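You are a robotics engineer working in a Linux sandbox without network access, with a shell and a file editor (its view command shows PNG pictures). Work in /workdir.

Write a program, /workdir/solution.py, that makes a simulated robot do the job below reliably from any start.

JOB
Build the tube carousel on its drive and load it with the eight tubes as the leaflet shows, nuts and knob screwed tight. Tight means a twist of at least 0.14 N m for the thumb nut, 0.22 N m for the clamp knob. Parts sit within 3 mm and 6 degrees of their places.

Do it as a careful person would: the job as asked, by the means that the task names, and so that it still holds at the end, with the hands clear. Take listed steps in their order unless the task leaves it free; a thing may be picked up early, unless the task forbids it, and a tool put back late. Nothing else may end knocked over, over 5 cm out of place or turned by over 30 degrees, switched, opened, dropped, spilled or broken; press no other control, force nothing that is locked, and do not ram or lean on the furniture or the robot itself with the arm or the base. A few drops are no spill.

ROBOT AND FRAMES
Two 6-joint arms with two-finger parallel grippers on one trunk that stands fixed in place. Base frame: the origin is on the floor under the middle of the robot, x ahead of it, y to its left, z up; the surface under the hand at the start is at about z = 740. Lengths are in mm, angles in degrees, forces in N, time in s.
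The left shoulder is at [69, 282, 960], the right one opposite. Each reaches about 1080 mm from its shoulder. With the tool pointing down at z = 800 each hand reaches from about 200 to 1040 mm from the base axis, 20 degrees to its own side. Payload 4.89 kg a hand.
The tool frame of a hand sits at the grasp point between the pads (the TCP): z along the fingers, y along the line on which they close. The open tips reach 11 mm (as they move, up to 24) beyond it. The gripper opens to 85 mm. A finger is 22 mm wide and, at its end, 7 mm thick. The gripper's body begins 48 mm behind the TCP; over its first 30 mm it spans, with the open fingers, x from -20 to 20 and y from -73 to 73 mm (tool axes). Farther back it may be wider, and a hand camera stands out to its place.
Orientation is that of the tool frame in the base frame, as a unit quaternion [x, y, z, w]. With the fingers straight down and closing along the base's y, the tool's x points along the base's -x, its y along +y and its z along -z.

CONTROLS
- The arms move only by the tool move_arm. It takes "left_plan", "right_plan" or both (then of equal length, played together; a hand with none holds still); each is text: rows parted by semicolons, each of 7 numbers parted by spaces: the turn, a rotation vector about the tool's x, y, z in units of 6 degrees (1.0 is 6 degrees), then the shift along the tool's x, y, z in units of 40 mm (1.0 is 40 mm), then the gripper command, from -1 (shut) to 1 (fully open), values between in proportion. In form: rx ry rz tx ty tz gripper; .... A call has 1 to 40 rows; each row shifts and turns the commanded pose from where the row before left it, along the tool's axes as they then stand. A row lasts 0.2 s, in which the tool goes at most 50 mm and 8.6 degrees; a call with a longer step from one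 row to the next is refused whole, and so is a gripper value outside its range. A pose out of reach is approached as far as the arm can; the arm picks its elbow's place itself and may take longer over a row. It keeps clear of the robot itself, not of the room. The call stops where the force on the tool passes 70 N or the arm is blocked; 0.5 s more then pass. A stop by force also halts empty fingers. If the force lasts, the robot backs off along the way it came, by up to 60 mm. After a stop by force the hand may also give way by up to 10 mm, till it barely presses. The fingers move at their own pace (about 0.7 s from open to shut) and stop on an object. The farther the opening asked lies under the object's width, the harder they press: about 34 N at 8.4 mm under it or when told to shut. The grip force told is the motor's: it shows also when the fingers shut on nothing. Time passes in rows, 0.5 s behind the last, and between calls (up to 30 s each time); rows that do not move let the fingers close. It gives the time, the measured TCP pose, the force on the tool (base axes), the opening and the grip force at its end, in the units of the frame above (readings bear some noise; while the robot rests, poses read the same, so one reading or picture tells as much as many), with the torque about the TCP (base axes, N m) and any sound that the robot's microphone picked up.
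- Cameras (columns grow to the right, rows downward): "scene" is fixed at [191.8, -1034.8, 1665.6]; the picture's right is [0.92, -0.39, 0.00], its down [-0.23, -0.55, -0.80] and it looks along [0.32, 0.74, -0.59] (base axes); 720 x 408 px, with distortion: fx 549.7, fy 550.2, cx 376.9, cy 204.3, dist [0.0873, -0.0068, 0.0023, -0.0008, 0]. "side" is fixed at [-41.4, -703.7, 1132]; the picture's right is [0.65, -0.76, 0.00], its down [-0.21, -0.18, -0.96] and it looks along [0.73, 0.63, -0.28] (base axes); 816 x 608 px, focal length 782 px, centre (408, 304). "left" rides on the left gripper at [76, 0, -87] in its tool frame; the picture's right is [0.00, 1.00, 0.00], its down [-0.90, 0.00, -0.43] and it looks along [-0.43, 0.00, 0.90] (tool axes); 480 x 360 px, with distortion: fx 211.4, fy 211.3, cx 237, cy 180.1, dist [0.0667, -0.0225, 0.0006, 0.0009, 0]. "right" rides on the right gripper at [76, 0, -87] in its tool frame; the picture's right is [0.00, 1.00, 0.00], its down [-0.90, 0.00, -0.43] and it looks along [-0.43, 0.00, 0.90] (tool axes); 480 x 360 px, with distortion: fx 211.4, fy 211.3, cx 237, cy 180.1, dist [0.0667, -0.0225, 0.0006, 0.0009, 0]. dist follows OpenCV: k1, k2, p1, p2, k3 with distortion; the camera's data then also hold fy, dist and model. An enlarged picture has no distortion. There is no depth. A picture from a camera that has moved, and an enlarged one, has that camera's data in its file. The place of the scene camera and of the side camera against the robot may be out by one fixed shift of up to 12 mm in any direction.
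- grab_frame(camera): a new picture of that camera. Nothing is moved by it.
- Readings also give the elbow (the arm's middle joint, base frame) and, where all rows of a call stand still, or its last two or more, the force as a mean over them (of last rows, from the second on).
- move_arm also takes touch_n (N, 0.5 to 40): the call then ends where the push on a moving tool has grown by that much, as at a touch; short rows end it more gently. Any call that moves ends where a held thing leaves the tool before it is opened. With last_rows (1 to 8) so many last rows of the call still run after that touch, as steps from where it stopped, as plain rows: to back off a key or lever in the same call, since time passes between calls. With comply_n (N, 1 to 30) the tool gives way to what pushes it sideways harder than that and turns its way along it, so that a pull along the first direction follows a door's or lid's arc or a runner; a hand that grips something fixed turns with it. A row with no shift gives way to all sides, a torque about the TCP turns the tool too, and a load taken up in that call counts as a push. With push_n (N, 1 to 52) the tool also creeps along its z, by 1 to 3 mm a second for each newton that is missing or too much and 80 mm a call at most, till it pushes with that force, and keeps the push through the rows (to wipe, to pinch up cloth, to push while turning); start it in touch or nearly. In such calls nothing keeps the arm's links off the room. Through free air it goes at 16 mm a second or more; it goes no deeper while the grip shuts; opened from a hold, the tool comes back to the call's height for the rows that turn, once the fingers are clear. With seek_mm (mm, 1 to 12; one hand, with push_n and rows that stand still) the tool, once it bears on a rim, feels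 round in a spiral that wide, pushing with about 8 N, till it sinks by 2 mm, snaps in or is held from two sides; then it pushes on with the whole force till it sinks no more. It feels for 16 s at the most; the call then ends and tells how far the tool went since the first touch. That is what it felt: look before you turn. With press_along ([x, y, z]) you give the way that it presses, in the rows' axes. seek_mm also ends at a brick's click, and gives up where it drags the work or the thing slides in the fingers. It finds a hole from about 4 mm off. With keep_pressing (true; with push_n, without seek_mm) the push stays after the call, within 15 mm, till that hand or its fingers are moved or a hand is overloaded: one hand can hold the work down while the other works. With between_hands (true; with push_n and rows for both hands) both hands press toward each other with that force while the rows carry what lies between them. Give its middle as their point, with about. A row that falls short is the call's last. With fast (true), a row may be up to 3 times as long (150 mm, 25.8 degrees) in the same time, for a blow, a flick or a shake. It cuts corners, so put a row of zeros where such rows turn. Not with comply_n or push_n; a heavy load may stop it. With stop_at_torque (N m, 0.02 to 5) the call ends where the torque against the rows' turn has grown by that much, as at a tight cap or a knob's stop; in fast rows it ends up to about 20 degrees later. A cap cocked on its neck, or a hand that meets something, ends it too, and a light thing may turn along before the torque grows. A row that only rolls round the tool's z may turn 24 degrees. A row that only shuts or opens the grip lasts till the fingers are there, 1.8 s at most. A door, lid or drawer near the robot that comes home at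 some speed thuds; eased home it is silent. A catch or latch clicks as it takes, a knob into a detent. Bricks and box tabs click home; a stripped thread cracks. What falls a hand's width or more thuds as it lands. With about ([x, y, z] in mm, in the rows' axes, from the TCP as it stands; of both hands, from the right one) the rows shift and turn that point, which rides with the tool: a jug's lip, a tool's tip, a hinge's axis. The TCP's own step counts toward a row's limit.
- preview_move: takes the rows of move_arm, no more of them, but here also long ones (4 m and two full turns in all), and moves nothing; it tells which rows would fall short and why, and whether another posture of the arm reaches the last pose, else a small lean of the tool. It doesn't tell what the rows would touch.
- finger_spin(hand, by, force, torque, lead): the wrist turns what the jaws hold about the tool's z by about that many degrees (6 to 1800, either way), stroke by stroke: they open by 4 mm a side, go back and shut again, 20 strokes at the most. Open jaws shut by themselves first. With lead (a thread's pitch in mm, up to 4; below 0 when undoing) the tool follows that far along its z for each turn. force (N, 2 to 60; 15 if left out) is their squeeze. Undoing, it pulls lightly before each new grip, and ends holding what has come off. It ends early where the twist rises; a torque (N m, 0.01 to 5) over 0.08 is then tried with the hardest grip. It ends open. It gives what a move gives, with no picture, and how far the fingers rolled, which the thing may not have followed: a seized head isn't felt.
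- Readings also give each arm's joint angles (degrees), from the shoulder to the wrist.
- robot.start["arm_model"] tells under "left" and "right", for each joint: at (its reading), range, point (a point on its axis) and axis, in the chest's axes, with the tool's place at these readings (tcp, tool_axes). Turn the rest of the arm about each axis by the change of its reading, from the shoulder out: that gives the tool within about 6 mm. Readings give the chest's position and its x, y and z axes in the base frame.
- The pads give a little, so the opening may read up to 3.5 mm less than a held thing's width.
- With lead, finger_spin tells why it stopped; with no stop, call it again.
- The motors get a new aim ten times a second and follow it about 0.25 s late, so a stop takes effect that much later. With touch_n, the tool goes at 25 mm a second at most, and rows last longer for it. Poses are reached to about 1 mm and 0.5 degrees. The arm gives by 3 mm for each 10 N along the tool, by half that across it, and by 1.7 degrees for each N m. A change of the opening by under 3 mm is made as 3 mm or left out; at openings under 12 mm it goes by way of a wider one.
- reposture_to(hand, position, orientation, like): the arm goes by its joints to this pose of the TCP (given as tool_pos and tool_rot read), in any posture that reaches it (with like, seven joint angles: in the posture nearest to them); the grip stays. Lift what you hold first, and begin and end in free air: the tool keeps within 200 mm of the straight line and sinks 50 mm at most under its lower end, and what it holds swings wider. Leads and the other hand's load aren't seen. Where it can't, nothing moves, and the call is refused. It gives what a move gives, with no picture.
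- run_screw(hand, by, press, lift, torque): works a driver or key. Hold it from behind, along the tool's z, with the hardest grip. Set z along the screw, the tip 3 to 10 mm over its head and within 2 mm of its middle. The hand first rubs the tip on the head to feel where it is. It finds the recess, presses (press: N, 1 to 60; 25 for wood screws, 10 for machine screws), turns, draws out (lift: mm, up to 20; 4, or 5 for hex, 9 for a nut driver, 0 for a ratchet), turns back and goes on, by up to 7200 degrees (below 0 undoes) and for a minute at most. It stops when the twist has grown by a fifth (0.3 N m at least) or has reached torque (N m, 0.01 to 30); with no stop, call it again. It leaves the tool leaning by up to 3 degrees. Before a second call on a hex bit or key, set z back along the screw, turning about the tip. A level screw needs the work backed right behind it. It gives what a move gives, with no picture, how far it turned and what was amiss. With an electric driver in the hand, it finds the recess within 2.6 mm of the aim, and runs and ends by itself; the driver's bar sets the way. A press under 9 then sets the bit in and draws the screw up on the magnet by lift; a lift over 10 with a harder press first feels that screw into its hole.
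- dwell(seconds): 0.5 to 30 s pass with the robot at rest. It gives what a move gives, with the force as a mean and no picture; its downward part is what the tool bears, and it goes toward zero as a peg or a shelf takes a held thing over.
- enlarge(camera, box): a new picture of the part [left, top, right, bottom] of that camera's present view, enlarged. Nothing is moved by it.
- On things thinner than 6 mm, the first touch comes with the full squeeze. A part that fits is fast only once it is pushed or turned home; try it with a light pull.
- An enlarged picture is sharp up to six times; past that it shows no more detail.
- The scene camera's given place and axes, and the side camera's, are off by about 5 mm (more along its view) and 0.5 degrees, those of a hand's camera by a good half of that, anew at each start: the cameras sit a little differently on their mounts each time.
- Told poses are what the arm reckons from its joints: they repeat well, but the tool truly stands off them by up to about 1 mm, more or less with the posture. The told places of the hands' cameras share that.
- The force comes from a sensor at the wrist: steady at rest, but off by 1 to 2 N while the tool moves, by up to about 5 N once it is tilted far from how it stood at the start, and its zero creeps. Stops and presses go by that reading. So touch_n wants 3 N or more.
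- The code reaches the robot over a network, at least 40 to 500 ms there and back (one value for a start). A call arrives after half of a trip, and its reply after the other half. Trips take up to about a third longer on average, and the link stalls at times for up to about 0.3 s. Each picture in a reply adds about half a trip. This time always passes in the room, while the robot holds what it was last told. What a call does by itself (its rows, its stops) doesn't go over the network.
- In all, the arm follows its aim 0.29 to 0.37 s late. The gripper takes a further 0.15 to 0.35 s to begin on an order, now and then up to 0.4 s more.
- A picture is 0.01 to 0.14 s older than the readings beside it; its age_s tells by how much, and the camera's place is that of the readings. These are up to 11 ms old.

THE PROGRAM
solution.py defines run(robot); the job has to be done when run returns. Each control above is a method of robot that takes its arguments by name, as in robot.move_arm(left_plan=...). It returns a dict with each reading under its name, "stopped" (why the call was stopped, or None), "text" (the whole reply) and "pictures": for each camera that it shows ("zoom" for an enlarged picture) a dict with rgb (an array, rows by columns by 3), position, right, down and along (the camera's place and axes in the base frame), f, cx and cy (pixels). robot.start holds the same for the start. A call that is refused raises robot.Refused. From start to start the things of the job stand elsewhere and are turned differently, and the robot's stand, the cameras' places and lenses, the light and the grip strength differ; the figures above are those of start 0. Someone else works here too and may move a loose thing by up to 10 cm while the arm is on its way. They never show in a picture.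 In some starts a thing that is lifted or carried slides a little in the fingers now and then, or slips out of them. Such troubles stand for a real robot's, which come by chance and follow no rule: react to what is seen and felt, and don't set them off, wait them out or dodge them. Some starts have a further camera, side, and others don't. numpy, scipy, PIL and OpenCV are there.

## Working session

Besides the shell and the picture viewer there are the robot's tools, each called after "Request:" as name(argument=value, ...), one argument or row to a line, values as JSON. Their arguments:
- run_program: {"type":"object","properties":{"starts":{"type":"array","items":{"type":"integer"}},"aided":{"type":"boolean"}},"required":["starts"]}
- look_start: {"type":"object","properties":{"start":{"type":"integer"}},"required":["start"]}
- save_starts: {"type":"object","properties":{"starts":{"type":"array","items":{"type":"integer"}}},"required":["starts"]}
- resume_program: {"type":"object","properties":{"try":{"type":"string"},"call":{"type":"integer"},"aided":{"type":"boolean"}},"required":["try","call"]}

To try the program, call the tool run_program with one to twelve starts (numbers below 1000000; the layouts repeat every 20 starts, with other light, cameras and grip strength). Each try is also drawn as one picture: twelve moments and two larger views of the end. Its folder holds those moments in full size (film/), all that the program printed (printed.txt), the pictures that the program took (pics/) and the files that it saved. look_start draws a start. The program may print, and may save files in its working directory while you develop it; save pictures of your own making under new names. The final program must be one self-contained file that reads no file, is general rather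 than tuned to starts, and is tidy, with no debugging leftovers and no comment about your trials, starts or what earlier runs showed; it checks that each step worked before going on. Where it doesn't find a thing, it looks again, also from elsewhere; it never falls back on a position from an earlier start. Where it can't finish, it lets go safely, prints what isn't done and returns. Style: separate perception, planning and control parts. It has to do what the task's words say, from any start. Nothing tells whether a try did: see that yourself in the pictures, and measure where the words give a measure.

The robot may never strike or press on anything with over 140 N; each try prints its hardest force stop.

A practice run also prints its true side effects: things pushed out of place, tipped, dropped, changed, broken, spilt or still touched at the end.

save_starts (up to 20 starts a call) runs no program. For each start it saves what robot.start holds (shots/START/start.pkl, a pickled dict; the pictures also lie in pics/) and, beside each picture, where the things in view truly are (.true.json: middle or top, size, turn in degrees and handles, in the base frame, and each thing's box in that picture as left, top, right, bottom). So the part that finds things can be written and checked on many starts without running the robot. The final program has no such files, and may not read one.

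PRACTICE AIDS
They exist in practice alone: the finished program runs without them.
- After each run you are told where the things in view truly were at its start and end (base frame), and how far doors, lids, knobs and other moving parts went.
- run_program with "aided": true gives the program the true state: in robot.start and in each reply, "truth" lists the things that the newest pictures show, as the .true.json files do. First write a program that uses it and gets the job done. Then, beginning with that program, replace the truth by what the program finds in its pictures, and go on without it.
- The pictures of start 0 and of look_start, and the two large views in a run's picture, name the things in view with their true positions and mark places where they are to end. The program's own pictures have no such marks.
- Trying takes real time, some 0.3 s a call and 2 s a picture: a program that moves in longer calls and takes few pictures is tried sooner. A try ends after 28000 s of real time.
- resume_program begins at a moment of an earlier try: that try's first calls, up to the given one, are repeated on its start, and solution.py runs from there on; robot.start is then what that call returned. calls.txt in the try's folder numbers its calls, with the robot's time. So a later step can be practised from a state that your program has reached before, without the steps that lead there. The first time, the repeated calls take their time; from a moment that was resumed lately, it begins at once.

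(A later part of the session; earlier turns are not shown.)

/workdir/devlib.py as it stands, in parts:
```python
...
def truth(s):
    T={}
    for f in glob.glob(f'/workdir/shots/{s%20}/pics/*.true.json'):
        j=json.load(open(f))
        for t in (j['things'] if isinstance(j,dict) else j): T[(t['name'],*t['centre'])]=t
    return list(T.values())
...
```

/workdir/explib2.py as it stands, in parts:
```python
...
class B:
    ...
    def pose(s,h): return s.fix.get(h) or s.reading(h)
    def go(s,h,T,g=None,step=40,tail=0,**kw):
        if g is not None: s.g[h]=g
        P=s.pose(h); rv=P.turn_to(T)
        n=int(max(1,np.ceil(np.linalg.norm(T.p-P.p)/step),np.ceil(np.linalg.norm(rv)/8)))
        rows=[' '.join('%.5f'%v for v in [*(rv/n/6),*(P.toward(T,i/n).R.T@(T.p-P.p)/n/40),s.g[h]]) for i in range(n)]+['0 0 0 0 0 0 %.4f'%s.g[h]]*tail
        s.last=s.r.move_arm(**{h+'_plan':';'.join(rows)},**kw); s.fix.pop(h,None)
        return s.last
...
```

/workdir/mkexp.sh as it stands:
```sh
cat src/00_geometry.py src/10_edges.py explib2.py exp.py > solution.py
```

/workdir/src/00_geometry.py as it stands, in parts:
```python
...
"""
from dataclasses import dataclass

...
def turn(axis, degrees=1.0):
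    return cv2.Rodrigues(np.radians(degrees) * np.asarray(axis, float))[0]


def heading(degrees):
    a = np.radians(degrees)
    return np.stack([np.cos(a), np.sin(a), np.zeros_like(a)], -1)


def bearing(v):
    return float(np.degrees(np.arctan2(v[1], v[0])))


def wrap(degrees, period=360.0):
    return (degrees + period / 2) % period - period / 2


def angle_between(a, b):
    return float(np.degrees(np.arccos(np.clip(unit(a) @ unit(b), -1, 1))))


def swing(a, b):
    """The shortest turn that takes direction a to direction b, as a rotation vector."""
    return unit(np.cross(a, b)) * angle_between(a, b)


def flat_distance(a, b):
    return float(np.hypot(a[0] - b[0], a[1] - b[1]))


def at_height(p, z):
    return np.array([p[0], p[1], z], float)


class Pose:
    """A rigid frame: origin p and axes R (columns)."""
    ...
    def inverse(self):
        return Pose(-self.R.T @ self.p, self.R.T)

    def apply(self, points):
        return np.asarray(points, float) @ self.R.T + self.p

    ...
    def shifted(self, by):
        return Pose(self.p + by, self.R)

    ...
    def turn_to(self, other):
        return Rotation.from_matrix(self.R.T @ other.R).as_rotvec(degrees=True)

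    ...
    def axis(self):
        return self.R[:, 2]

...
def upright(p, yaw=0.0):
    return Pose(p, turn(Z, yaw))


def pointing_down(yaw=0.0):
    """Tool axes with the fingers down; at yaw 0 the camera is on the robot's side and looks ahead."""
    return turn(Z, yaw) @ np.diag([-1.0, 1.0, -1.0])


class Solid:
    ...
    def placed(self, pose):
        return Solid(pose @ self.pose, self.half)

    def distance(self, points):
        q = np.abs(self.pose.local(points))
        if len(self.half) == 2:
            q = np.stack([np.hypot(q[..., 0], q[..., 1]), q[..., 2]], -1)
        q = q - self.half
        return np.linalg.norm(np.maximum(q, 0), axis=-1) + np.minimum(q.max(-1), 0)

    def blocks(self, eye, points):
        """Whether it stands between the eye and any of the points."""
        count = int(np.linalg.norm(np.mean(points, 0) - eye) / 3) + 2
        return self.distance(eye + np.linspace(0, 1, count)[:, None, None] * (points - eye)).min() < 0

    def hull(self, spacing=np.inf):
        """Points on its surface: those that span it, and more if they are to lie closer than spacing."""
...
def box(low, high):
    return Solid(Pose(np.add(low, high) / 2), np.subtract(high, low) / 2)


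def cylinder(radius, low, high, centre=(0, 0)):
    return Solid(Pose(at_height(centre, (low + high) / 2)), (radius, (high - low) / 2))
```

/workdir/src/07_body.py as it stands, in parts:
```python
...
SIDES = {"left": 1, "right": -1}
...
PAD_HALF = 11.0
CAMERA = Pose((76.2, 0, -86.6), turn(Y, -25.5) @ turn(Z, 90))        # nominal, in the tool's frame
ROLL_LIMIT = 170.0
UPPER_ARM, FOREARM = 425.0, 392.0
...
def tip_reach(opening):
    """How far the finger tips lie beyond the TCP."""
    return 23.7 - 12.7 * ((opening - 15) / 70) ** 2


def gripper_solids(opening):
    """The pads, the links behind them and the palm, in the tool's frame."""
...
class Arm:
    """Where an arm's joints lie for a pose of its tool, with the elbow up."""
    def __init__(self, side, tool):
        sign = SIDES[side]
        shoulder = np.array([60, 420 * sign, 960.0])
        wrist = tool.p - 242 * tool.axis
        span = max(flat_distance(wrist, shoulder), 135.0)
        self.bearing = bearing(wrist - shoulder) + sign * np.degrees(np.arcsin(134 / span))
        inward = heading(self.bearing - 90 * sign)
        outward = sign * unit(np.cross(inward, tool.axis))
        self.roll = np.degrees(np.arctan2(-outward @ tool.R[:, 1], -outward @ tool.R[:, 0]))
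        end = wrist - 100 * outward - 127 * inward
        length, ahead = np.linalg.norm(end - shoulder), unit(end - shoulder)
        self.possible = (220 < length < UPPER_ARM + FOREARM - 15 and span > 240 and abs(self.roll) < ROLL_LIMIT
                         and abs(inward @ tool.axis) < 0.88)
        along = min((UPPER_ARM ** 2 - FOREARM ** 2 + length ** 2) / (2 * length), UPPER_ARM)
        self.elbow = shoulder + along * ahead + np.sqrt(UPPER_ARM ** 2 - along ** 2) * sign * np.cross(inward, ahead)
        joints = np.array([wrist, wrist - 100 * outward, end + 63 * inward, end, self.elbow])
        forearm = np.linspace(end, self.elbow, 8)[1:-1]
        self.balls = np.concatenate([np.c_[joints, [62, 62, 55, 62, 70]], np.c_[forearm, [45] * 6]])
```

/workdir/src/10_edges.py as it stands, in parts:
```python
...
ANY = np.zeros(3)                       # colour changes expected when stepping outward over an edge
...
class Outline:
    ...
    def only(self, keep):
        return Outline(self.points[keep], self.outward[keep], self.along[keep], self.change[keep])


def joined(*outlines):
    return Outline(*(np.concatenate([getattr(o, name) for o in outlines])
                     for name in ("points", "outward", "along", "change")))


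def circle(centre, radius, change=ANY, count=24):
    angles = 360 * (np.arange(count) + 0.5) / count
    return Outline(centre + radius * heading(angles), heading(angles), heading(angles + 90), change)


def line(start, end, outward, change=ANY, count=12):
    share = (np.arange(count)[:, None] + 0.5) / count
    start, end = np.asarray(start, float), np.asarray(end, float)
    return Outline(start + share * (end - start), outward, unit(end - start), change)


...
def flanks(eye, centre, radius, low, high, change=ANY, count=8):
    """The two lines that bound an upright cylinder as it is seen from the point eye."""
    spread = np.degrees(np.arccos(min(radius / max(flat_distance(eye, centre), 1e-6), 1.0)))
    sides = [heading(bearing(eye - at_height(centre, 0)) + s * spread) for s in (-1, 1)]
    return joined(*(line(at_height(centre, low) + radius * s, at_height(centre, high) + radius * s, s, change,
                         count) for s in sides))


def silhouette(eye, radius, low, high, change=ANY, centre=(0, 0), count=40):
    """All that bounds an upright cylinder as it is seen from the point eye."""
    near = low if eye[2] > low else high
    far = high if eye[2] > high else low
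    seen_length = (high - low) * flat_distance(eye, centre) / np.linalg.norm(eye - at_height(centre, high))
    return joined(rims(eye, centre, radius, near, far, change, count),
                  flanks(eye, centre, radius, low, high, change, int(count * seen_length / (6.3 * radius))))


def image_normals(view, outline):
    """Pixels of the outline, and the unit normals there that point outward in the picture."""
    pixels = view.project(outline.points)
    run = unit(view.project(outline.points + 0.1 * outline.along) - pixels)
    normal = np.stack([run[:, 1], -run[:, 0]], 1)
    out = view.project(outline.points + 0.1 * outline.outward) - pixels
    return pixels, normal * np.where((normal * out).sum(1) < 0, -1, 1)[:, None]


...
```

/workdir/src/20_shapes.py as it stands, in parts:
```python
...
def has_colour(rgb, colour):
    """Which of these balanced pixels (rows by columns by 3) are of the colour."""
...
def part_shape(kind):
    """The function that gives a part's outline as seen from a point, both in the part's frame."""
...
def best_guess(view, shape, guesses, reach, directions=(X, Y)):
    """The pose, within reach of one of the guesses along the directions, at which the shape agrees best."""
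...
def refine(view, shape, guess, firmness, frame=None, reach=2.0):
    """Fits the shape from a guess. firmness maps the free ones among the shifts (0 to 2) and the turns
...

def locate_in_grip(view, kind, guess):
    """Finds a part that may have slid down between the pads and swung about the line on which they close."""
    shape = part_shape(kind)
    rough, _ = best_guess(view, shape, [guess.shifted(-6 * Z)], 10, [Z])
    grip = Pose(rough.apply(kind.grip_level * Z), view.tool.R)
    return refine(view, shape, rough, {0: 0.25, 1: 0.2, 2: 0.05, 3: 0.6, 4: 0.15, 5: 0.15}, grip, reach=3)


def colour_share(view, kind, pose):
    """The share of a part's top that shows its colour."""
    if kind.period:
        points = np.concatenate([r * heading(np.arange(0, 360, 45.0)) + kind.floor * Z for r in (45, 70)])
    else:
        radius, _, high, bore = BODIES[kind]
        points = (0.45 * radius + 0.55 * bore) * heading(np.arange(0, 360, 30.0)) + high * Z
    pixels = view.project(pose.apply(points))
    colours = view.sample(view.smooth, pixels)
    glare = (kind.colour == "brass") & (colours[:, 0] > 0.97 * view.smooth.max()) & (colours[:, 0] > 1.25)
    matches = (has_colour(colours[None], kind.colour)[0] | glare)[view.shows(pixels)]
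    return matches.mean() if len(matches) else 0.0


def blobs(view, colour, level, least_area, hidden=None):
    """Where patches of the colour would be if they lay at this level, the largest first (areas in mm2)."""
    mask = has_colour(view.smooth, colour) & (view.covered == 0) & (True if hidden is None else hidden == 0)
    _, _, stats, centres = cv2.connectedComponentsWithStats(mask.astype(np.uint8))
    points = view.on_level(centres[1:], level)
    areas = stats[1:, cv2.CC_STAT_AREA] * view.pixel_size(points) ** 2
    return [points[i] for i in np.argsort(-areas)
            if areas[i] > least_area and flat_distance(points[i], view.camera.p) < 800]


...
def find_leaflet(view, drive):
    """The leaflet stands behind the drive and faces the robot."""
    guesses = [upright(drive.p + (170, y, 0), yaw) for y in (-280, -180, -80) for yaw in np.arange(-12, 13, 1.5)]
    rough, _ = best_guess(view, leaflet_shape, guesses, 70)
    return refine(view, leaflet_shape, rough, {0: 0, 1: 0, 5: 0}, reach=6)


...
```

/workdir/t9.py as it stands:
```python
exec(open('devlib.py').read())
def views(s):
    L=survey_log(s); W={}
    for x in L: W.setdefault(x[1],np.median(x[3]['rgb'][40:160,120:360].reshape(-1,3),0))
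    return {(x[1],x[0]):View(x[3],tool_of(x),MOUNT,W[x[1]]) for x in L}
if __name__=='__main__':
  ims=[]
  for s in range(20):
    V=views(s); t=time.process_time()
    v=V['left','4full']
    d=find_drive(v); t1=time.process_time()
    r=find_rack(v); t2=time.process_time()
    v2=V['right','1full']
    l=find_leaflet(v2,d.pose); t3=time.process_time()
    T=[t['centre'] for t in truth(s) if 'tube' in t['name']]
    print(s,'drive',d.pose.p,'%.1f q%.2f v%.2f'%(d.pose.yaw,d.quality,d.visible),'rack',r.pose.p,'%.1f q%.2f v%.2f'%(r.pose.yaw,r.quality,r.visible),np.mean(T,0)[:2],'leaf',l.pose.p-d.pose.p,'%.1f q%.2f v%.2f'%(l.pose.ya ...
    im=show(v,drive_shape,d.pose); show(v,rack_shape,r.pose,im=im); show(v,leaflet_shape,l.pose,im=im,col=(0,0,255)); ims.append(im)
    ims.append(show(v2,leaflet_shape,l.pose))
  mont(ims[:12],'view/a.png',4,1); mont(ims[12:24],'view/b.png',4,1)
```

```bash
cd /workdir && cat > src/05_things.py <<'EOF'
# ======================================================================================
# THE THINGS OF THE JOB
# ======================================================================================

TABLE = 740.0
AXIS = np.zeros((1, 3))
STUDS = 50 * heading(45 + 90 * np.arange(4.0))
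POCKETS = 74 * heading(22.5 + 45 * np.arange(8.0))
SCREWS = np.array([[x, y, 8.3] for x in (-63, 63) for y in (-68, 68)])
RACK_PLACES = np.array([[x, y, 4] for x in (-24, 24) for y in (-75, -25, 25, 75)])
SHAFT_TOP, STUD_TOP = 132.0, 115.0                  # above the table, on the drive


@dataclass(frozen=True, eq=False)
class Kind:
    """A kind of part. Its frame has the origin in the middle of the underside and z along its axis."""
    name: str
    colour: str
    radius: float
    height: float
    solids: tuple
    seat: float             # how high above the table its underside ends up
    entry: float            # how high the underside is when it first meets what it goes on or into
    grip_width: float
    grip_level: float       # the fingers close on the axis at this level ...
    grip_depth: float       # ... and this far beyond the TCP,
    floor: float = 0.0      # their tips staying above this level
    squeeze: float = 12.0   # by how much less than its width the jaws are asked to open
    period: float = 0.0     # the turn after which it looks the same; 0 for a round part
    glide: float = 0.0      # how far it slides down by itself, where the hand can't follow
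    thread: float = 0.0     # length of thread that it runs down
    pitch: float = 0.0
    torque: float = 0.0     # N m to tighten it with


RING = Kind("thrust ring", "brass", 22, 12, (cylinder(22, 0, 12),), seat=36, entry=SHAFT_TOP,
            grip_width=44, grip_level=6, grip_depth=18, glide=28)
LOWER_DISC = Kind("lower disc", "black", 90, 64,
                  (cylinder(90, 0, 8), cylinder(16, 8, 48), *(cylinder(3, 8, 67, s) for s in STUDS)),
                  seat=48, entry=SHAFT_TOP, grip_width=32, grip_level=33, grip_depth=14, floor=8, period=90)
SPACER = Kind("spacer", "orange", 9, 40, (cylinder(9, 0, 40),), seat=56, entry=STUD_TOP,
              grip_width=18, grip_level=26, grip_depth=14, squeeze=9)
UPPER_DISC = Kind("upper disc", "grey", 90, 22, (cylinder(90, 0, 4), cylinder(16, 4, 22)), seat=96,
                  entry=SHAFT_TOP, grip_width=32, grip_level=13, grip_depth=16, floor=4, period=90)
NUT = Kind("thumb nut", "brass", 11, 14, (cylinder(11, 0, 14),), seat=100, entry=STUD_TOP,
           grip_width=21.5, grip_level=8, grip_depth=18, squeeze=9, thread=6, pitch=1.0, torque=0.2)
KNOB = Kind("clamp knob", "red", 20, 22, (cylinder(20, 0, 22),), seat=118, entry=SHAFT_TOP,
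            grip_width=39.5, grip_level=13, grip_depth=14, thread=7.5, pitch=1.25, torque=0.32)
BLUE_TUBE, CREAM_TUBE = (
    Kind(f"{colour}-capped tube", colour, 9, 100, (cylinder(9, 0, 100),), seat=52, entry=100,
         grip_width=18.3, grip_level=88, grip_depth=13, squeeze=6) for colour in ("blue", "cream"))
TUBES = (BLUE_TUBE, CREAM_TUBE)

# The leaflet's steps: which parts go where on the carousel. With the drive's arrow pointing along -x,
# the blue caps fill the half on the +y side.
STEPS = {RING: AXIS, LOWER_DISC: AXIS, SPACER: STUDS, UPPER_DISC: AXIS, NUT: STUDS, KNOB: AXIS,
         BLUE_TUBE: POCKETS[:4], CREAM_TUBE: POCKETS[4:]}


@dataclass(eq=False)
class Part:
    kind: Kind
    pose: Pose

    @property
    def middle(self):
        return self.pose.apply(self.kind.height / 2 * Z)

    @property
    def standing(self):
        return self.pose.axis[2] > 0.9

    def solids(self):
        return [solid.placed(self.pose) for solid in self.kind.solids]


# The fixtures, each in its own frame on the table. The drive's arrow points along its -x.
DRIVE_SOLIDS = (box((-70, -75, 0), (70, 75, 9)), box((-104, -15, 0), (-66, 15, 10)), cylinder(56, 0, 36),
                cylinder(8.5, 36, 88), cylinder(4, 88, SHAFT_TOP))
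RACK_SOLIDS = (box((-45, -99, 0), (45, 99, 35)), box((-45, -110, 0), (45, 110, 4)))
LEAFLET_SHEET = Pose((0, 0, 2), turn(Y, -60))       # x runs up the sheet from the middle of its foot
LEAFLET_SOLIDS = (box((0, -213, -6), (307, 213, 4)).placed(LEAFLET_SHEET), box((0, -210, 0), (195, 210, 3)),
                  box((80, -150, 0), (195, 150, 130)))
# The rack is screwed to the bench, so the walls and the stores along them stand fixed in its frame.
WALL_SOLIDS = (box((206, -1500, -50), (400, 1500, 1500)), box((-1500, 362, -50), (400, 600, 1500)),
               box((75, -1500, 0), (210, -620, 110)))
TABLE_FRONT = -605.0                                # in the rack's frame


EOF
python3 - <<'EOF'
p='src/10_edges.py'; s=open(p).read()
a=s.index('def silhouette('); b=s.index('def image_normals')
s=s[:a]+'''def silhouette(eye, radius, low, high, change=ANY, centre=(0, 0), count=40):
    """All that bounds an upright cylinder as it is seen from the point eye."""
    arcs = []
    for level, face_seen in ((low, eye[2] < low), (high, eye[2] > high)):
        rim = circle(at_height(centre, level), radius, change, count)
        arcs.append(rim.only((((eye - rim.points) * rim.outward).sum(1) > 0) != face_seen))
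    seen_length = (high - low) * flat_distance(eye, centre) / np.linalg.norm(eye - at_height(centre, high))
    points = int(min(seen_length / (6.3 * radius), 0.4) * count)
    return joined(*arcs, flanks(eye, centre, radius, low, high, change, points))


'''+s[b:]
open(p,'w').write(s)
p='src/20_shapes.py'; s=open(p).read()
a=s.index('def locate_in_grip('); b=s.index('def colour_share')
s=s[:a]+'''def locate_in_grip(view, kind, guess):
    """Finds a held part. It may have slid straight down; only if that doesn't explain the picture has it
    also shifted sideways or swung about the line on which the pads close."""
    shape = part_shape(kind)
    rough, _ = best_guess(view, shape, [guess.shifted(-6 * Z)], 12, [Z])
    slid = refine(view, shape, rough, {0: 2, 1: 2, 2: 0.02, 5: 0.05}, reach=3)
    grip = Pose(rough.apply(kind.grip_level * Z), view.tool.R)
    swung = refine(view, shape, rough, {0: 0.25, 1: 0.2, 2: 0.05, 3: 0.5, 4: 0.1, 5: 0.15}, grip, reach=4)
    return swung if swung.quality > slid.quality + 0.12 else slid


'''+s[b:]
s=s.replace('''def blobs(view, colour, level, least_area, hidden=None):
    """Where patches of the colour would be if they lay at this level, the largest first (areas in mm2)."""
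    mask = has_colour(view.smooth, colour) & (view.covered == 0) & (True if hidden is None else hidden == 0)
''','''def blobs(view, colour, level, least_area):
    """Where patches of the colour would be if they lay at this level, the largest first (areas in mm2)."""
    mask = has_colour(view.smooth, colour) & (view.covered == 0)
''')
open(p,'w').write(s)
EOF
cat > src/30_planning.py <<'EOF'
# ======================================================================================
# PLANNING: what is in the way, by which route a hand goes, and how it takes a part
# ======================================================================================

TRAVEL_MARGIN = 25.0        # room kept all round while a hand travels
LEAST_MARGIN = 3.0          # room needed where it takes or leaves a part ...
AMPLE_MARGIN = 14.0         # ... and the room there beyond which more is no better
JAW_PLAY = 12.0             # by how much the jaws open wider than a part
HOVER = 20.0                # how far a carried part stops above its entry
TILTS = (0, 15, -15, 30, -30, 45, -45, 55, -55)


class Bench:
    """What is known to stand on the bench."""

    def __init__(self):
        self.drive = self.rack = self.leaflet = None
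        self.loose, self.fitted = [], []

    def solids(self, without=None):
        fixtures = ((self.drive, DRIVE_SOLIDS), (self.rack, RACK_SOLIDS + WALL_SOLIDS),
                    (self.leaflet, LEAFLET_SOLIDS))
        return ([solid.placed(pose) for pose, solids in fixtures if pose for solid in solids]
                + [solid for part in self.loose + self.fitted if part is not without for solid in part.solids()])

    def missing(self, kind):
        return len(STEPS[kind]) - sum(part.kind is kind for part in self.loose + self.fitted)

    def carousel_solids(self, kinds):
        """The solids that the carousel will have once the parts of these kinds are on it."""
        return [solid.placed(self.drive @ Pose(spot + kind.seat * Z))
                for kind in kinds for spot in STEPS[kind] for solid in kind.solids]

    def free_spot(self, part):
        """The roomy place on the table, in front of the drive, that is nearest to the part."""
        ahead, aside = np.meshgrid(np.arange(-260, -40, 20.0), np.arange(-340, 341, 20.0))
        spots = self.drive.apply(np.stack([ahead, aside, 0 * ahead], -1).reshape(-1, 3))
        solids = self.solids(without=part) + self.carousel_solids(STEPS)
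        room = np.min([solid.distance(spots + z * Z) for solid in solids for z in (0, 50)], 0) - part.kind.radius
        return spots[np.argmax(10 * np.minimum(room, 65) - np.linalg.norm(spots - part.pose.p, axis=1))]


@lru_cache(maxsize=None)
def hand_balls(opening):
    """The hand as balls (middle and radius) in the tool's frame; its boxes count as points on their faces."""
    points = np.concatenate([solid.hull(max(7.0, min(solid.half))) for solid in gripper_solids(opening)])
    return np.concatenate([np.c_[points, np.zeros(len(points))], HOUSING])


class Body:
    """An arm with its hand and what that holds (a part with its pose in the tool's frame), among solids."""

    def __init__(self, side, opening, solids, load=None):
        self.side, self.solids = side, solids
        points = np.concatenate([solid.hull(10) for solid in load.solids()]) if load else np.zeros((0, 3))
        self.balls = np.concatenate([hand_balls(round(opening)), np.c_[points, np.zeros(len(points))]])

    def room(self, tools):
        """For each pose of the tool the distance to the nearest solid, up to twice the travel margin."""
        arms = [Arm(self.side, tool) for tool in tools]
        hands = np.array([tool.apply(self.balls[:, :3]) for tool in tools])
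        links, origins = np.array([arm.balls for arm in arms]), np.array([tool.p for tool in tools])
        room = np.full(len(tools), 2 * TRAVEL_MARGIN)
        for solid in self.solids:
            room = np.minimum(room, (solid.distance(links[..., :3]) - links[..., 3]).min(1))
            near = solid.distance(origins) < 260
            if near.any():
                room[near] = np.minimum(room[near], (solid.distance(hands[near]) - self.balls[:, 3]).min(1))
        above_table = (hands[..., 2] - self.balls[:, 3]).min(1) > TABLE + 1
        return np.where(above_table & np.array([arm.possible for arm in arms]), room, -1000.0)


def between(side, start, end, step=40.0, twist=8.0):
    """Poses from start to end in even steps; the wrist rolls the way that stays within its range."""
    def coordinates(tool):
        lean, arm = swing(-Z, tool.axis), Arm(side, tool)
        yaw, expected = bearing(-(turn(-lean) @ tool.R)[:, 0]), arm.bearing + arm.roll
        return np.r_[tool.p, lean, expected + wrap(yaw - expected)]

    first = coordinates(start)
    change = coordinates(end) - first
    count = int(max(np.linalg.norm(change[:3]) / step, (np.linalg.norm(change[3:6]) + abs(change[6])) / twist)) + 1
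    states = first + change * np.arange(1, count + 1)[:, None] / count
    return [Pose(state[:3], turn(state[3:6]) @ pointing_down(state[6])) for state in states]


def route(body, start, goal):
    """The lowest list of waypoints on which the body gets to the goal with room to spare, or None."""
    end_room = body.room([start, goal])
    if end_room[1] < 0:
        return None

    def clear(waypoints):
        tools = [start] + [tool for a, b in zip([start] + waypoints, waypoints)
                           for tool in between(body.side, a, b, 15, 6)]
        places = np.array([tool.p for tool in tools])
        needed = np.full(len(tools), TRAVEL_MARGIN)
        for end, room in zip((start, goal), end_room):
            away = np.hypot(*(places - end.p)[:, :2].T) + 0.5 * np.array(
                [np.linalg.norm(end.turn_to(tool)) for tool in tools])
            needed = np.minimum(needed, min(room, AMPLE_MARGIN) - 2 + 0.25 * away)
        return np.all(body.room(tools) >= needed)

    def raised(tool, level):
        return tool.shifted(max(level - tool.p[2], 0) * Z)

    def drawn_back(tool, level):
        return tool.shifted(-max(level - tool.p[2], 0) / max(-tool.axis[2], 0.7) * tool.axis)

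    if clear([goal]):
        return [goal]
    for detour in (False, True):
        for level in np.arange(min(start.p[2], goal.p[2]), 1140, 30):
            hub = [Pose((480, 150 * SIDES[body.side], level), pointing_down())] if detour else []
            for leave in (raised, drawn_back):
                waypoints = [leave(start, level), *hub, leave(goal, level), goal]
                if clear(waypoints):
                    return [b for a, b in zip([start] + waypoints, waypoints)
                            if b is goal or np.linalg.norm(b.p - a.p) > 1]
    return None


@dataclass
class Berth:
    """Where a part is to be let go, and the level of its underside at which it first meets something there."""
    pose: Pose
    entry: float


@dataclass
class Transfer:
    """How one hand moves a part."""
    side: str
    grip: Pose              # the tool in the part's frame
    lift: np.ndarray        # the way from there to where the hand waits and looks
    spin: float             # how the part is turned about its axis at the berth
    cost: float


def grasp(part, spin, tilt):
    """The tool's pose that grips the part, spun about its axis and tilted about the closing line."""
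    kind = part.kind
    axes = part.pose.R @ turn(Z, spin) @ turn(Y, tilt) @ pointing_down()
    tool = Pose(part.pose.apply(kind.grip_level * Z) - kind.grip_depth * axes[:, 2], axes)
    tips = tool.apply([(x, 0, tip_reach(kind.grip_width)) for x in (-PAD_HALF, PAD_HALF)])
    floor = part.pose.p[2] + kind.floor if part.standing else min(part.middle[2] - kind.radius, tool.p[2])
    return tool.shifted(max(floor + 2.5 - tips[:, 2].min(), 0) * Z)


def cheapest(body, options):
    """Of options (cost, choice, poses of the tool on the way), the best, with lack of room counted as cost."""
    best = (np.inf, None)
    for cost, choice, tools in sorted(options, key=lambda option: option[0]):
        if cost >= best[0]:
            break
        room = body.room(tools[:1]).min()
        if room >= LEAST_MARGIN:
            room = min(room, body.room(tools[1:]).min())
        total = cost + 4 * max(AMPLE_MARGIN - room, 0)
        if room >= LEAST_MARGIN and total < best[0]:
            best = (total, choice)
    return best


def ways_to_take(side, part, tilt, solids):
    kind = part.kind
    rise = max(45, kind.height - kind.grip_level + 30)
    top = part.pose.apply([kind.grip_level * Z])
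    for spin in np.arange(0, 360, (kind.period or 15) if part.standing else 180):
        tool = grasp(part, spin, tilt)
        for extra, lift in [(0, rise * Z)] + ([(15, -1.5 * rise * tool.axis)] if tilt and kind not in TUBES else []):
            eye = (tool.shifted(lift) @ CAMERA).p
            hidden = any(solid.blocks(eye, top) for solid in solids if solid.distance(top[0]) < 150)
            yield (extra + 40 * hidden + 0.06 * abs(Arm(side, tool).roll), (part.pose.inverse() @ tool, lift),
                   [tool.shifted(share * lift) for share in np.linspace(0, 1, 5)])


def ways_to_leave(side, kind, grip, berth):
    rise = berth.entry + HOVER - berth.pose.p[2]
    for spin in np.arange(0, 360, kind.period or 15):
        tool = berth.pose @ upright((0, 0, 0), spin) @ grip
        yield (0.06 * abs(Arm(side, tool).roll), spin,
               [tool.shifted(share * rise * Z) for share in np.linspace(0, 1, 6)])


def plan_transfer(part, berth, solids, sides=SIDES):
    """The best way to take the part and leave it at the berth, or None."""
    best = None
    for side in sorted(sides, key=lambda side: -SIDES[side] * part.pose.p[1]):
        body = Body(side, part.kind.grip_width + JAW_PLAY, solids)
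        crossing = 0.25 * max(-SIDES[side] * part.pose.p[1], 0)
        for tilt in TILTS:
            if best and crossing + abs(tilt) >= best.cost:
                break
            taking, choice = cheapest(body, ways_to_take(side, part, tilt, solids))
            if choice is None:
                continue
            leaving, spin = cheapest(body, ways_to_leave(side, part.kind, choice[0], berth))
            cost = crossing + abs(tilt) + taking + leaving
            if spin is not None and (best is None or cost < best.cost):
                best = Transfer(side, *choice, spin, cost)
    return best


EOF
sed -i 's/^from dataclasses import dataclass$/from dataclasses import dataclass\nfrom functools import lru_cache/' src/00_geometry.py
cat > t11.py <<'EOF'
exec(open('t9.py').read().split("if __name__")[0])
import sys
KN={'thrust ring':RING,'lower disc':LOWER_DISC,'spacer':SPACER,'upper disc':UPPER_DISC,'thumb nut':NUT,'clamp knob':KNOB,'blue-capped broth tube':BLUE_TUBE,'cream-capped saline tube':CREAM_TUBE}
try: LEAF=pickle.load(open('leaf.pkl','rb'))
except: LEAF={}
def true_bench(s):
    b=Bench(); TT=truth(s)
    T=np.mean([t['centre'] for t in TT if 'tube' in t['name']],0); T[2]=740
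    b.rack=Pose(T); b.drive=Pose(T-(165,235,0))
    if s not in LEAF:
        l=find_leaflet(views(s)['right','1full'],b.drive).pose; LEAF[s]=(l.p,l.yaw); pickle.dump(LEAF,open('leaf.pkl','wb'))
    b.leaflet=upright(*LEAF[s])
    b.loose=[Part(KN[t['name']],upright([*t['centre'][:2],t['foot_top_z'][0]],t['yaw'])) for t in TT if t['name'] in KN]
    return b
if __name__=='__main__':
  for s in map(int,sys.argv[1:]):
    b=true_bench(s); print('start',s); at={'left':Pose((400,330,1050),pointing_down()),'right':Pose((400,-330,1050),pointing_down())}
    for kind,spots in STEPS.items():
        for spot in spots:
            parts=[p for p in b.loose if p.kind is kind]
            seat=b.drive@Pose(spot+kind.seat*Z)
            if parts:
                part=parts[0]; berth=Berth(seat.shifted((kind.glide+kind.thread)*Z),TABLE+kind.entry); t=time.time()
                P=plan_transfer(part,berth,b.solids(part)); t1=time.time()
                if P is None: print('  ',kind.name,part.pose.p,'NONE')
                else:
                    tool=part.pose@P.grip; r1=route(Body(P.side,kind.grip_width+12,b.solids()),at[P.side],tool.shifted(P.lift))
                    end=Pose(at_height(seat.p,berth.entry+HOVER),seat.R)@upright((0,0,0),P.spin)@P.grip
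                    r2=route(Body(P.side,kind.grip_width,b.solids(part),Part(kind,P.grip.inverse())),tool.shifted(P.lift),end); at[P.side]=end
                    tilt=angle_between(tool.axis,-Z)
                    if tilt>1 or P.cost>35 or r1 is None or r2 is None or len(r1)>3 or len(r2)>3 or len(sys.argv)==2: print('  ',kind.name,part.pose.p[:2],P.side,'tilt %.0f roll %.0f->%.0f cost %.0f'%(tilt,Arm(P.side,tool).roll,Arm(P.side,end).roll,P.cost),P.lift,[r and [int(w.p[2]) for w in r] for r in (r1,r2)],'%.1f %.1f s'%(t1-t,time.time()-t1))
                b.loose.remove(part)
            b.fitted.append(Part(kind,seat))
EOF
python3 t11.py 1
```

```text
start 1
   thrust ring [425.  25.] left tilt 0 roll -7->6 cost 38 [ 0.  0. 45.] [[809], [929, 929, 916]] 3.4 0.3 s
   lower disc [660. 285.] left tilt 0 roll -11->21 cost 26 [ 0.  0. 61.] [[938, 938, 848], [968, 968, 939]] 0.2 0.9 s
   spacer [514. -19.] right tilt 0 roll 3->2 cost 8 [ 0.  0. 45.] [[825], [945, 945, 915]] 0.5 0.4 s
   spacer [995. 331.] left tilt 30 roll -35->5 cost 53 [ 0.  0. 45.] [[883, 823], [913, 913, 913]] 1.6 0.8 s
   spacer [594. 422.] left tilt 0 roll 5->40 cost 11 [ 0.  0. 45.] [[825], [945, 945, 915]] 0.2 0.6 s
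   spacer [702. 555.] left tilt 30 roll -63->-41 cost 44 [ 0.  0. 45.] [[943, 943, 823], [943, 943, 913]] 0.7 1.2 s
   upper disc [ 697. -173.] right tilt 0 roll -11->-27 cost 19 [ 0.  0. 45.] [[934, 934, 814], [934, 934, 921]] 0.2 0.8 s
   thumb nut [561. -45.] right tilt 15 roll -3->2 cost 34 [ 0.  0. 45.] [[873, 813], [933, 933, 903]] 3.6 0.6 s
   blue-capped tube [805. 250.] left tilt 0 roll -42->2 cost 3 [ 0.  0. 45.] [[950, 950, 890], [980, 980, 961]] 0.1 0.7 s
   blue-capped tube [853. 200.] left tilt 0 roll -39->0 cost 2 [ 0.  0. 45.] [[890], [980, 980, 961]] 0.1 0.4 s
   blue-capped tube [805. 300.] left tilt 0 roll 44->2 cost 3 [ 0.  0. 45.] [[890], [980, 980, 961]] 0.1 0.5 s
   blue-capped tube [853. 350.] left tilt 0 roll 40->6 cost 3 [ 0.  0. 45.] [[890], [1040, 1040, 961]] 0.1 0.8 s
   cream-capped tube [805. 350.] left tilt 0 roll -5->-4 cost 1 [ 0.  0. 45.] [[890], [1040, 1040, 961]] 0.1 0.9 s
   cream-capped tube [853. 300.] left tilt 0 roll 44->-3 cost 3 [ 0.  0. 45.] [[920, 890], [1040, 1040, 961]] 0.1 1.2 s
   cream-capped tube [853. 250.] left tilt 0 roll 3->-5 cost 0 [ 0.  0. 45.] [[920, 890], [1040, 1040, 961]] 0.1 1.1 s
   cream-capped tube [805. 200.] left tilt 0 roll 7->6 cost 1 [ 0.  0. 45.] [[950, 890], [1040, 1040, 961]] 0.1 1.1 s
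```

```bash
cd /workdir && (python3 t11.py 0 2 3 4 5 6 7 8 9 10 > /tmp/a.txt 2>&1 & python3 t11.py 11 12 13 14 15 16 17 18 19 > /tmp/b.txt 2>&1; wait); cat /tmp/a.txt /tmp/b.txt | grep -v "thrust ring.*tilt 0"
```

```text
start 0
   spacer [764. 434.] left tilt 15 roll -43->33 cost 28 [ 0.  0. 45.] [[824], [914]] 0.6 0.1 s
   spacer [946. 157.] left tilt 15 roll -71->-7 cost 28 [ 0.  0. 45.] [[884, 824], [914, 914, 914]] 0.6 0.7 s
   spacer [712. 436.] left tilt 15 roll 28->47 cost 27 [ 0.  0. 45.] [[824], [944, 944, 914]] 0.6 0.6 s
start 2
   spacer [635. 521.] left tilt 15 roll 22->5 cost 25 [ 0.  0. 45.] [[824], [914]] 0.6 0.1 s
start 3
   thrust ring [604. 420.] left tilt 15 roll 7->-3 cost 43 [ 0.  0. 45.] [[811], [931, 931, 918]] 1.8 0.6 s
   spacer [504. 429.] left tilt 15 roll 1->-5 cost 23 [ 0.  0. 45.] [[824], [914]] 0.7 0.1 s
   spacer [827. 423.] left tilt 15 roll 13->49 cost 27 [ 0.  0. 45.] [[914, 824], [944, 944, 914]] 0.6 1.1 s
start 4
   spacer [680. 414.] left tilt 15 roll -8->-5 cost 24 [ 0.  0. 45.] [[824], [914]] 0.8 0.1 s
   spacer [866. 141.] left tilt 0 roll 55->-2 cost 32 [ 0.  0. 45.] [None, None] 1.5 6.0 s
start 5
   spacer [925. 163.] left tilt 15 roll 51->-18 cost 41 [ 0.  0. 45.] [[914, 914, 824], [944, 944, 944, 914]] 1.4 3.8 s
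start 6
   spacer [658. 433.] left tilt 15 roll -49->-2 cost 26 [ 0.  0. 45.] [[944, 944, 824], [944, 944, 914]] 0.6 1.1 s
start 7
   thumb nut [757.  73.] left tilt 30 roll 31->13 cost 100 [30.83 13.73 58.46] [None, None] 4.8 6.2 s
start 8
   spacer [974.  71.] left tilt 30 roll -45->128 cost 91 [ 0.  0. 45.] [[943, 943, 823], None] 3.3 4.2 s
start 9
   spacer [636. 478.] left tilt 15 roll 77->49 cost 42 [ 0.  0. 45.] [[824], [944, 944, 914]] 1.2 0.6 s
start 10
   spacer [860. 436.] left tilt 15 roll -63->34 cost 29 [ 0.  0. 45.] [[884, 824], [914, 914, 914]] 0.6 0.7 s
   thumb nut [ 672. -124.] right tilt 15 roll -64->3 cost 38 [ 0.  0. 45.] [[903, 813], [933, 933, 903]] 2.6 0.7 s
start 11
   spacer [943. 246.] left tilt 0 roll 17->-4 cost 10 [ 0.  0. 45.] [None, None] 0.2 5.7 s
   thumb nut [528. -53.] right tilt 15 roll 4->5 cost 34 [ 0.  0. 45.] [[873, 813], [933, 933, 903]] 3.2 0.5 s
start 12
   spacer [569. 451.] left tilt 15 roll 18->49 cost 27 [ 0.  0. 45.] [[824], [944, 944, 914]] 0.6 0.6 s
start 13
   spacer [725. 413.] left tilt 15 roll 8->49 cost 26 [ 0.  0. 45.] [[824], [944, 944, 914]] 1.0 0.7 s
start 14
   spacer [654. 420.] left tilt 15 roll 8->-5 cost 24 [ 0.  0. 45.] [[824], [914]] 0.8 0.1 s
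   spacer [718. 463.] left tilt 15 roll -87->-2 cost 28 [ 0.  0. 45.] [[944, 944, 824], [944, 944, 914]] 0.7 1.3 s
start 15
   lower disc [345. 252.] left tilt 15 roll 17->24 cost 43 [ 0.  0. 61.] [[847], [967, 967, 938]] 0.2 0.4 s
start 16
   spacer [938. 227.] left tilt 0 roll -35->40 cost 13 [ 0.  0. 45.] [None, None] 0.3 5.9 s
   spacer [805. 157.] left tilt 0 roll 108->-7 cost 52 [ 0.  0. 45.] [[945, 945, 825], [885, 915, 915]] 1.8 0.8 s
start 17
   spacer [485. 508.] left tilt 15 roll -52->30 cost 28 [ 0.  0. 45.] [[824], [914]] 0.9 0.1 s
   spacer [925. 324.] left tilt 15 roll -37->7 cost 35 [ 0.  0. 45.] [[884, 824], [914, 914, 914]] 0.9 0.7 s
start 18
   spacer [669. 441.] left tilt 15 roll -49->34 cost 28 [ 0.  0. 45.] [[824], [914]] 0.7 0.1 s
   spacer [728. 419.] left tilt 15 roll 10->49 cost 27 [ 0.  0. 45.] [[824], [944, 944, 914]] 0.6 0.7 s
   thumb nut [730.   4.] right tilt 15 roll -11->3 cost 36 [ 0.  0. 45.] [[873, 813], [903, 903, 903]] 2.9 0.4 s
start 19
   spacer [625. 454.] left tilt 15 roll -65->-2 cost 27 [ 0.  0. 45.] [[944, 944, 824], [944, 944, 914]] 0.6 1.2 s
```

```bash
cd /workdir && python3 - <<'EOF'
p='src/30_planning.py'; s=open(p).read()
a=s.index('def route('); b=s.index('@dataclass\nclass Berth')
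s=s[:a]+'''def way_out(side, tool, level, slant):
    """The tool moved up to the level, backward along its axis by the share slant, and leaned away from the
    shoulder as far as it takes to stay within reach."""
    back = Z - slant * (Z + tool.axis / max(-tool.axis[2], 0.7))
    tool = tool.shifted(max(level - tool.p[2], 0) * back)
    across = heading(Arm(side, tool).bearing - 90)
    leaned = (Pose(tool.p, turn(across, lean) @ tool.R) for lean in range(0, 41, 5))
    return next((pose for pose in leaned if Arm(side, pose).stretch < 0.97), tool)


def route(body, start, goal):
    """The lowest list of waypoints on which the body gets to the goal with room to spare, or None."""
    end_room = body.room([start, goal])

    def clear(waypoints):
        tools = [start] + [tool for a, b in zip([start] + waypoints, waypoints)
                           for tool in between(body.side, a, b, 15, 6)]
        places = np.array([tool.p for tool in tools])
        needed = np.full(len(tools), TRAVEL_MARGIN)
        for end, room in zip((start, goal), end_room):
            away = np.hypot(*(places - end.p)[:, :2].T) + [np.linalg.norm(end.turn_to(t)) / 2 for t in tools]
            needed = np.minimum(needed, min(0.7 * room, room - 1, AMPLE_MARGIN) + 0.2 * away)
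        return np.all(body.room(tools[::4]) >= needed[::4]) and np.all(body.room(tools) >= needed)

    if end_room[1] < 0:
        return None
    if clear([goal]):
        return [goal]
    for detour in (False, True):
        for level in np.arange(min(start.p[2], goal.p[2]), 1140, 30):
            hub = [Pose((480, 150 * SIDES[body.side], level), pointing_down())] if detour else []
            for leaving, arriving in ((0, 0), (1, 0), (0, 1)):
                waypoints = [way_out(body.side, start, level, leaving), *hub,
                             way_out(body.side, goal, level, arriving), goal]
                if clear(waypoints):
                    return waypoints
    return None


'''+s[b:]
a=s.index('@dataclass\nclass Berth')
s=s[:a]+'''@dataclass
class Berth:
    """Where a part is to be let go."""
    pose: Pose
    entry: float            # the level of its underside at which it first meets something there
    spot: np.ndarray = None     # its place on the carousel, if it goes there

    def at(self, level):
        return Pose(at_height(self.pose.p, level), self.pose.R)


@dataclass
class Transfer:
    """How one hand moves a part to a berth."""
    part: Part
    side: str
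    grip: Pose              # the tool in the part's frame
    lift: np.ndarray        # the way from there to where the hand waits and looks
    berth: Berth
    cost: float


def grasp(part, spin, tilt):
    """The tool's pose that grips the part, spun about its axis and tilted about the closing line."""
    kind = part.kind
    axes = part.pose.R @ turn(Z, spin) @ turn(Y, tilt) @ pointing_down()
    tool = Pose(part.pose.apply(kind.grip_level * Z) - kind.grip_depth * axes[:, 2], axes)
    tips = tool.apply([(x, 0, tip_reach(kind.grip_width)) for x in (-PAD_HALF, PAD_HALF)])
    floor = part.pose.p[2] + kind.floor if part.standing else part.middle[2] - kind.radius
    return tool.shifted(max(floor + 2.5 - tips[:, 2].min(), 0) * Z)


def cheapest(body, options, target=None):
    """The best of the options, each a cost, a choice and the tool's poses on the way. Lack of room adds to
    the cost, and so does a target that the camera can't see from the last pose."""
    best = (np.inf, None)
    for cost, choice, tools in sorted(options, key=lambda option: option[0]):
        if cost >= best[0]:
            break
        room = body.room(tools[:1])[0]
        if room < LEAST_MARGIN or cost + 4 * (AMPLE_MARGIN - room) >= best[0]:
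            continue
        room = min(room, body.room(tools[1:]).min())
        cost += 4 * max(AMPLE_MARGIN - room, 0)
        if target is not None and any(solid.blocks((tools[-1] @ CAMERA).p, target) for solid in body.solids):
            cost += 40
        if room >= LEAST_MARGIN and cost < best[0]:
            best = (cost, choice)
    return best


def ways_to_take(side, part, tilt):
    kind = part.kind
    rise = max(45, kind.height - kind.grip_level + 30)
    for spin in np.arange(0, 360, (kind.period or 15) if part.standing else 180):
        tool = grasp(part, spin, tilt)
        slanted = [(15, -1.5 * rise * tool.axis)] if tilt and kind not in TUBES else []
        for cost, lift in [(0, rise * Z)] + slanted:
            yield (cost + 0.06 * abs(Arm(side, tool).roll), (part.pose.inverse() @ tool, lift),
                   [tool.shifted(share * lift) for share in np.linspace(0, 1, 5)])


def ways_to_leave(side, kind, grip, berths):
    for berth in berths:
        for spin in np.arange(0, 360, kind.period or 15):
            spun = replace(berth, pose=berth.pose @ Pose(R=turn(Z, spin)))
            tools = [spun.at(level) @ grip for level in np.linspace(berth.pose.p[2], berth.entry + HOVER, 6)]
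            yield 0.06 * abs(Arm(side, tools[0]).roll), spun, tools


def plan_transfer(part, berths, solids):
    """The best way to take the part and leave it at one of the berths, or None."""
    best = None
    for side in sorted(SIDES, key=lambda side: -SIDES[side] * part.pose.p[1]):
        body = Body(side, part.kind.grip_width + JAW_PLAY, solids)
        crossing = 0.25 * max(-SIDES[side] * part.pose.p[1], 0)
        for tilt in TILTS:
            cost = crossing + 1.5 * abs(tilt)
            if best and cost >= best.cost:
                break
            taking, way = cheapest(body, ways_to_take(side, part, tilt), part.pose.apply([part.kind.grip_level * Z]))
            leaving, berth = cheapest(body, ways_to_leave(side, part.kind, way[0], berths)) if way else (0, None)
            if berth and (best is None or cost + taking + leaving < best.cost):
                best = Transfer(part, side, *way, berth, cost + taking + leaving)
    return best


'''
open(p,'w').write(s)
p='src/07_body.py'; s=open(p).read()
s=s.replace('''        self.possible = (220 < length < UPPER_ARM + FOREARM - 15 and span > 240 and abs(self.roll) < ROLL_LIMIT
''','''        self.stretch = length / (UPPER_ARM + FOREARM)
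        self.possible = (0.27 < self.stretch < 0.98 and span > 240 and abs(self.roll) < ROLL_LIMIT
''')
open(p,'w').write(s)
s=open('t11.py').read()
a=s.index("    for kind,spots in STEPS.items():")
s=s[:a]+'''    for kind,spots in STEPS.items():
        berths=[Berth(b.drive@Pose(spot+(kind.seat+kind.glide+kind.thread)*Z),TABLE+kind.entry,spot) for spot in spots]
        while berths:
            parts=[p for p in b.loose if p.kind is kind]; spot=berths[0].spot
            if parts:
                part=parts[0]; t=time.time()
                P=plan_transfer(part,berths,b.solids(part)); t1=time.time()
                if P is None: print('  ',kind.name,part.pose.p,'NONE')
                else:
                    spot=P.berth.spot
                    tool=part.pose@P.grip; r1=route(Body(P.side,kind.grip_width+12,b.solids()),at[P.side],tool.shifted(P.lift))
                    end=P.berth.at(P.berth.entry+HOVER)@P.grip
                    r2=route(Body(P.side,kind.grip_width,b.solids(part),Part(kind,P.grip.inverse())),tool.shifted(P.lift),end); at[P.side]=end
                    tilt=angle_between(tool.axis,-Z)
                    if tilt>16 or P.cost>48 or r1 is None or r2 is None or len(r1)>3 or len(r2)>3 or len(sys.argv)==2: print('  ',kind.name,part.pose.p[:2],P.side,'tilt %.0f roll %.0f->%.0f cost %.0f'%(tilt,Arm(P.side,tool).roll,Arm(P.side,end).roll,P.cost),P.lift,[r and [int(w.p[2]) for w in r] for r in (r1,r2)],'%.1f %.1f s'%(t1-t,time.time()-t1))
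                b.loose.remove(part)
            berths=[x for x in berths if x.spot is not spot]
            b.fitted.append(Part(kind,b.drive@Pose(spot+kind.seat*Z)))
'''
open('t11.py','w').write(s)
EOF
sed -i 's/^from dataclasses import dataclass$/from dataclasses import dataclass, replace/' src/00_geometry.py
(python3 t11.py 0 1 2 3 4 5 6 7 8 9 > /tmp/a.txt 2>&1 & python3 t11.py 10 11 12 13 14 15 16 17 18 19 > /tmp/b.txt 2>&1; wait); cat /tmp/a.txt /tmp/b.txt
```

```text
start 0
start 1
   spacer [995. 331.] left tilt 15 roll -20->5 cost 61 [ 0.  0. 45.] [[939, 884, 824], [914, 914, 914]] 1.0 0.6 s
   spacer [702. 555.] left tilt 30 roll 31->44 cost 57 [ 0.  0. 45.] [[943, 943, 823], [943, 943, 913]] 0.5 0.7 s
start 2
start 3
   thrust ring [604. 420.] left tilt 15 roll 7->-3 cost 50 [ 0.  0. 45.] [[811], [931, 931, 918]] 0.5 0.6 s
start 4
   spacer [866. 141.] left tilt 0 roll 55->46 cost 35 [ 0.  0. 45.] [None, None] 0.5 2.5 s
start 5
   spacer [925. 163.] left tilt 15 roll 51->49 cost 49 [ 0.  0. 45.] [[1004, 1004, 824], [1004, 1004, 914]] 0.6 0.7 s
start 6
start 7
   thumb nut [757.  73.] left tilt 30 roll 31->3 cost 115 [30.83 13.73 58.46] [[946, 946, 826], [916, 916, 903]] 3.1 0.4 s
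start 8
   spacer [974.  71.] left tilt 30 roll -45->48 cost 89 [ 0.  0. 45.] [[915, 913, 823], [943, 943, 913]] 2.0 0.6 s
start 9
   spacer [636. 478.] left tilt 15 roll 77->49 cost 49 [ 0.  0. 45.] [[824], [944, 944, 914]] 0.8 0.3 s
start 10
start 11
start 12
start 13
start 14
start 15
   lower disc [345. 252.] left tilt 15 roll 17->24 cost 50 [ 0.  0. 61.] [[847], [967, 967, 938]] 0.1 0.3 s
start 16
   spacer [805. 157.] left tilt 0 roll 108->40 cost 54 [ 0.  0. 45.] [[825], [945, 945, 915]] 0.9 0.3 s
start 17
start 18
start 19
```

```bash
cd /workdir && python3 - <<'EOF'
p='src/30_planning.py'; s=open(p).read()
s=s.replace('''        slanted = [(15, -1.5 * rise * tool.axis)] if tilt and kind not in TUBES else []
        for cost, lift in [(0, rise * Z)] + slanted:
            yield (cost + 0.06 * abs(Arm(side, tool).roll), (part.pose.inverse() @ tool, lift),
                   [tool.shifted(share * lift) for share in np.linspace(0, 1, 5)])
''','''        for slant in (0, 1) if tilt and kind not in TUBES else (0,):
            lift = rise * (tool.axis / tool.axis[2] if slant else Z)
            beyond = [way_out(side, tool, tool.p[2] + rise + more, slant) for more in (120, 80, 40)]
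            yield (15 * slant + 0.06 * abs(Arm(side, tool).roll), (part.pose.inverse() @ tool, lift),
                   [tool, *beyond, *(tool.shifted(share * lift) for share in (0.25, 0.5, 0.75, 1))])
''')
s=s.replace('''    back = Z - slant * (Z + tool.axis / max(-tool.axis[2], 0.7))
    tool = tool.shifted(max(level - tool.p[2], 0) * back)
''','''    tool = tool.shifted(max(level - tool.p[2], 0) * (tool.axis / tool.axis[2] if slant else Z))
''')
s=s.replace('''    """The tool moved up to the level, backward along its axis by the share slant, and leaned away from the
    shoulder as far as it takes to stay within reach."""''','''    """The tool raised to the level, straight up or slanting back along its axis, and leaned away from the
    shoulder as far as it takes to stay within reach."""''')
s=s.replace('''        tool = grasp(part, spin, tilt)
        for slant''','''        tool = grasp(part, spin, tilt)
        if tool.axis[2] > -0.5 or not Arm(side, tool).possible:
            continue
        for slant''')
open(p,'w').write(s)
EOF
(python3 t11.py 0 1 2 3 4 5 6 7 8 9 > /tmp/a.txt 2>&1 & python3 t11.py 10 11 12 13 14 15 16 17 18 19 > /tmp/b.txt 2>&1; wait); cat /tmp/a.txt /tmp/b.txt | grep -B1 "^  "
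```

```text
start 1
   spacer [995. 331.] left tilt 15 roll -20->5 cost 61 [ 0.  0. 45.] [[939, 884, 824], [914, 914, 914]] 0.5 0.4 s
   spacer [702. 555.] left tilt 30 roll 31->44 cost 57 [ 0.  0. 45.] [[943, 943, 823], [943, 943, 913]] 0.6 0.6 s
--
start 3
   thrust ring [604. 420.] left tilt 15 roll 7->-3 cost 50 [ 0.  0. 45.] [[811], [931, 931, 918]] 0.6 0.6 s
--
start 5
   spacer [925. 163.] left tilt 15 roll 51->49 cost 49 [ 0.  0. 45.] [[1004, 1004, 824], [1004, 1004, 914]] 0.6 0.7 s
--
start 7
   thumb nut [757.  73.] left tilt 30 roll 31->3 cost 115 [23.73 10.57 45.  ] [[933, 933, 813], [933, 933, 903]] 2.8 0.4 s
start 8
   spacer [974.  71.] left tilt 30 roll 135->-64 cost 99 [-14.53  21.54  45.  ] [[915, 883, 823], [943, 943, 913]] 0.8 0.7 s
start 9
   spacer [636. 478.] left tilt 15 roll 77->49 cost 49 [ 0.  0. 45.] [[824], [944, 944, 914]] 1.0 0.4 s
--
start 15
   lower disc [345. 252.] left tilt 15 roll 17->24 cost 50 [ 0.  0. 61.] [[847], [967, 967, 938]] 0.1 0.2 s
start 16
   spacer [805. 157.] left tilt 0 roll 108->40 cost 54 [ 0.  0. 45.] [[825], [945, 945, 915]] 0.8 0.3 s
```

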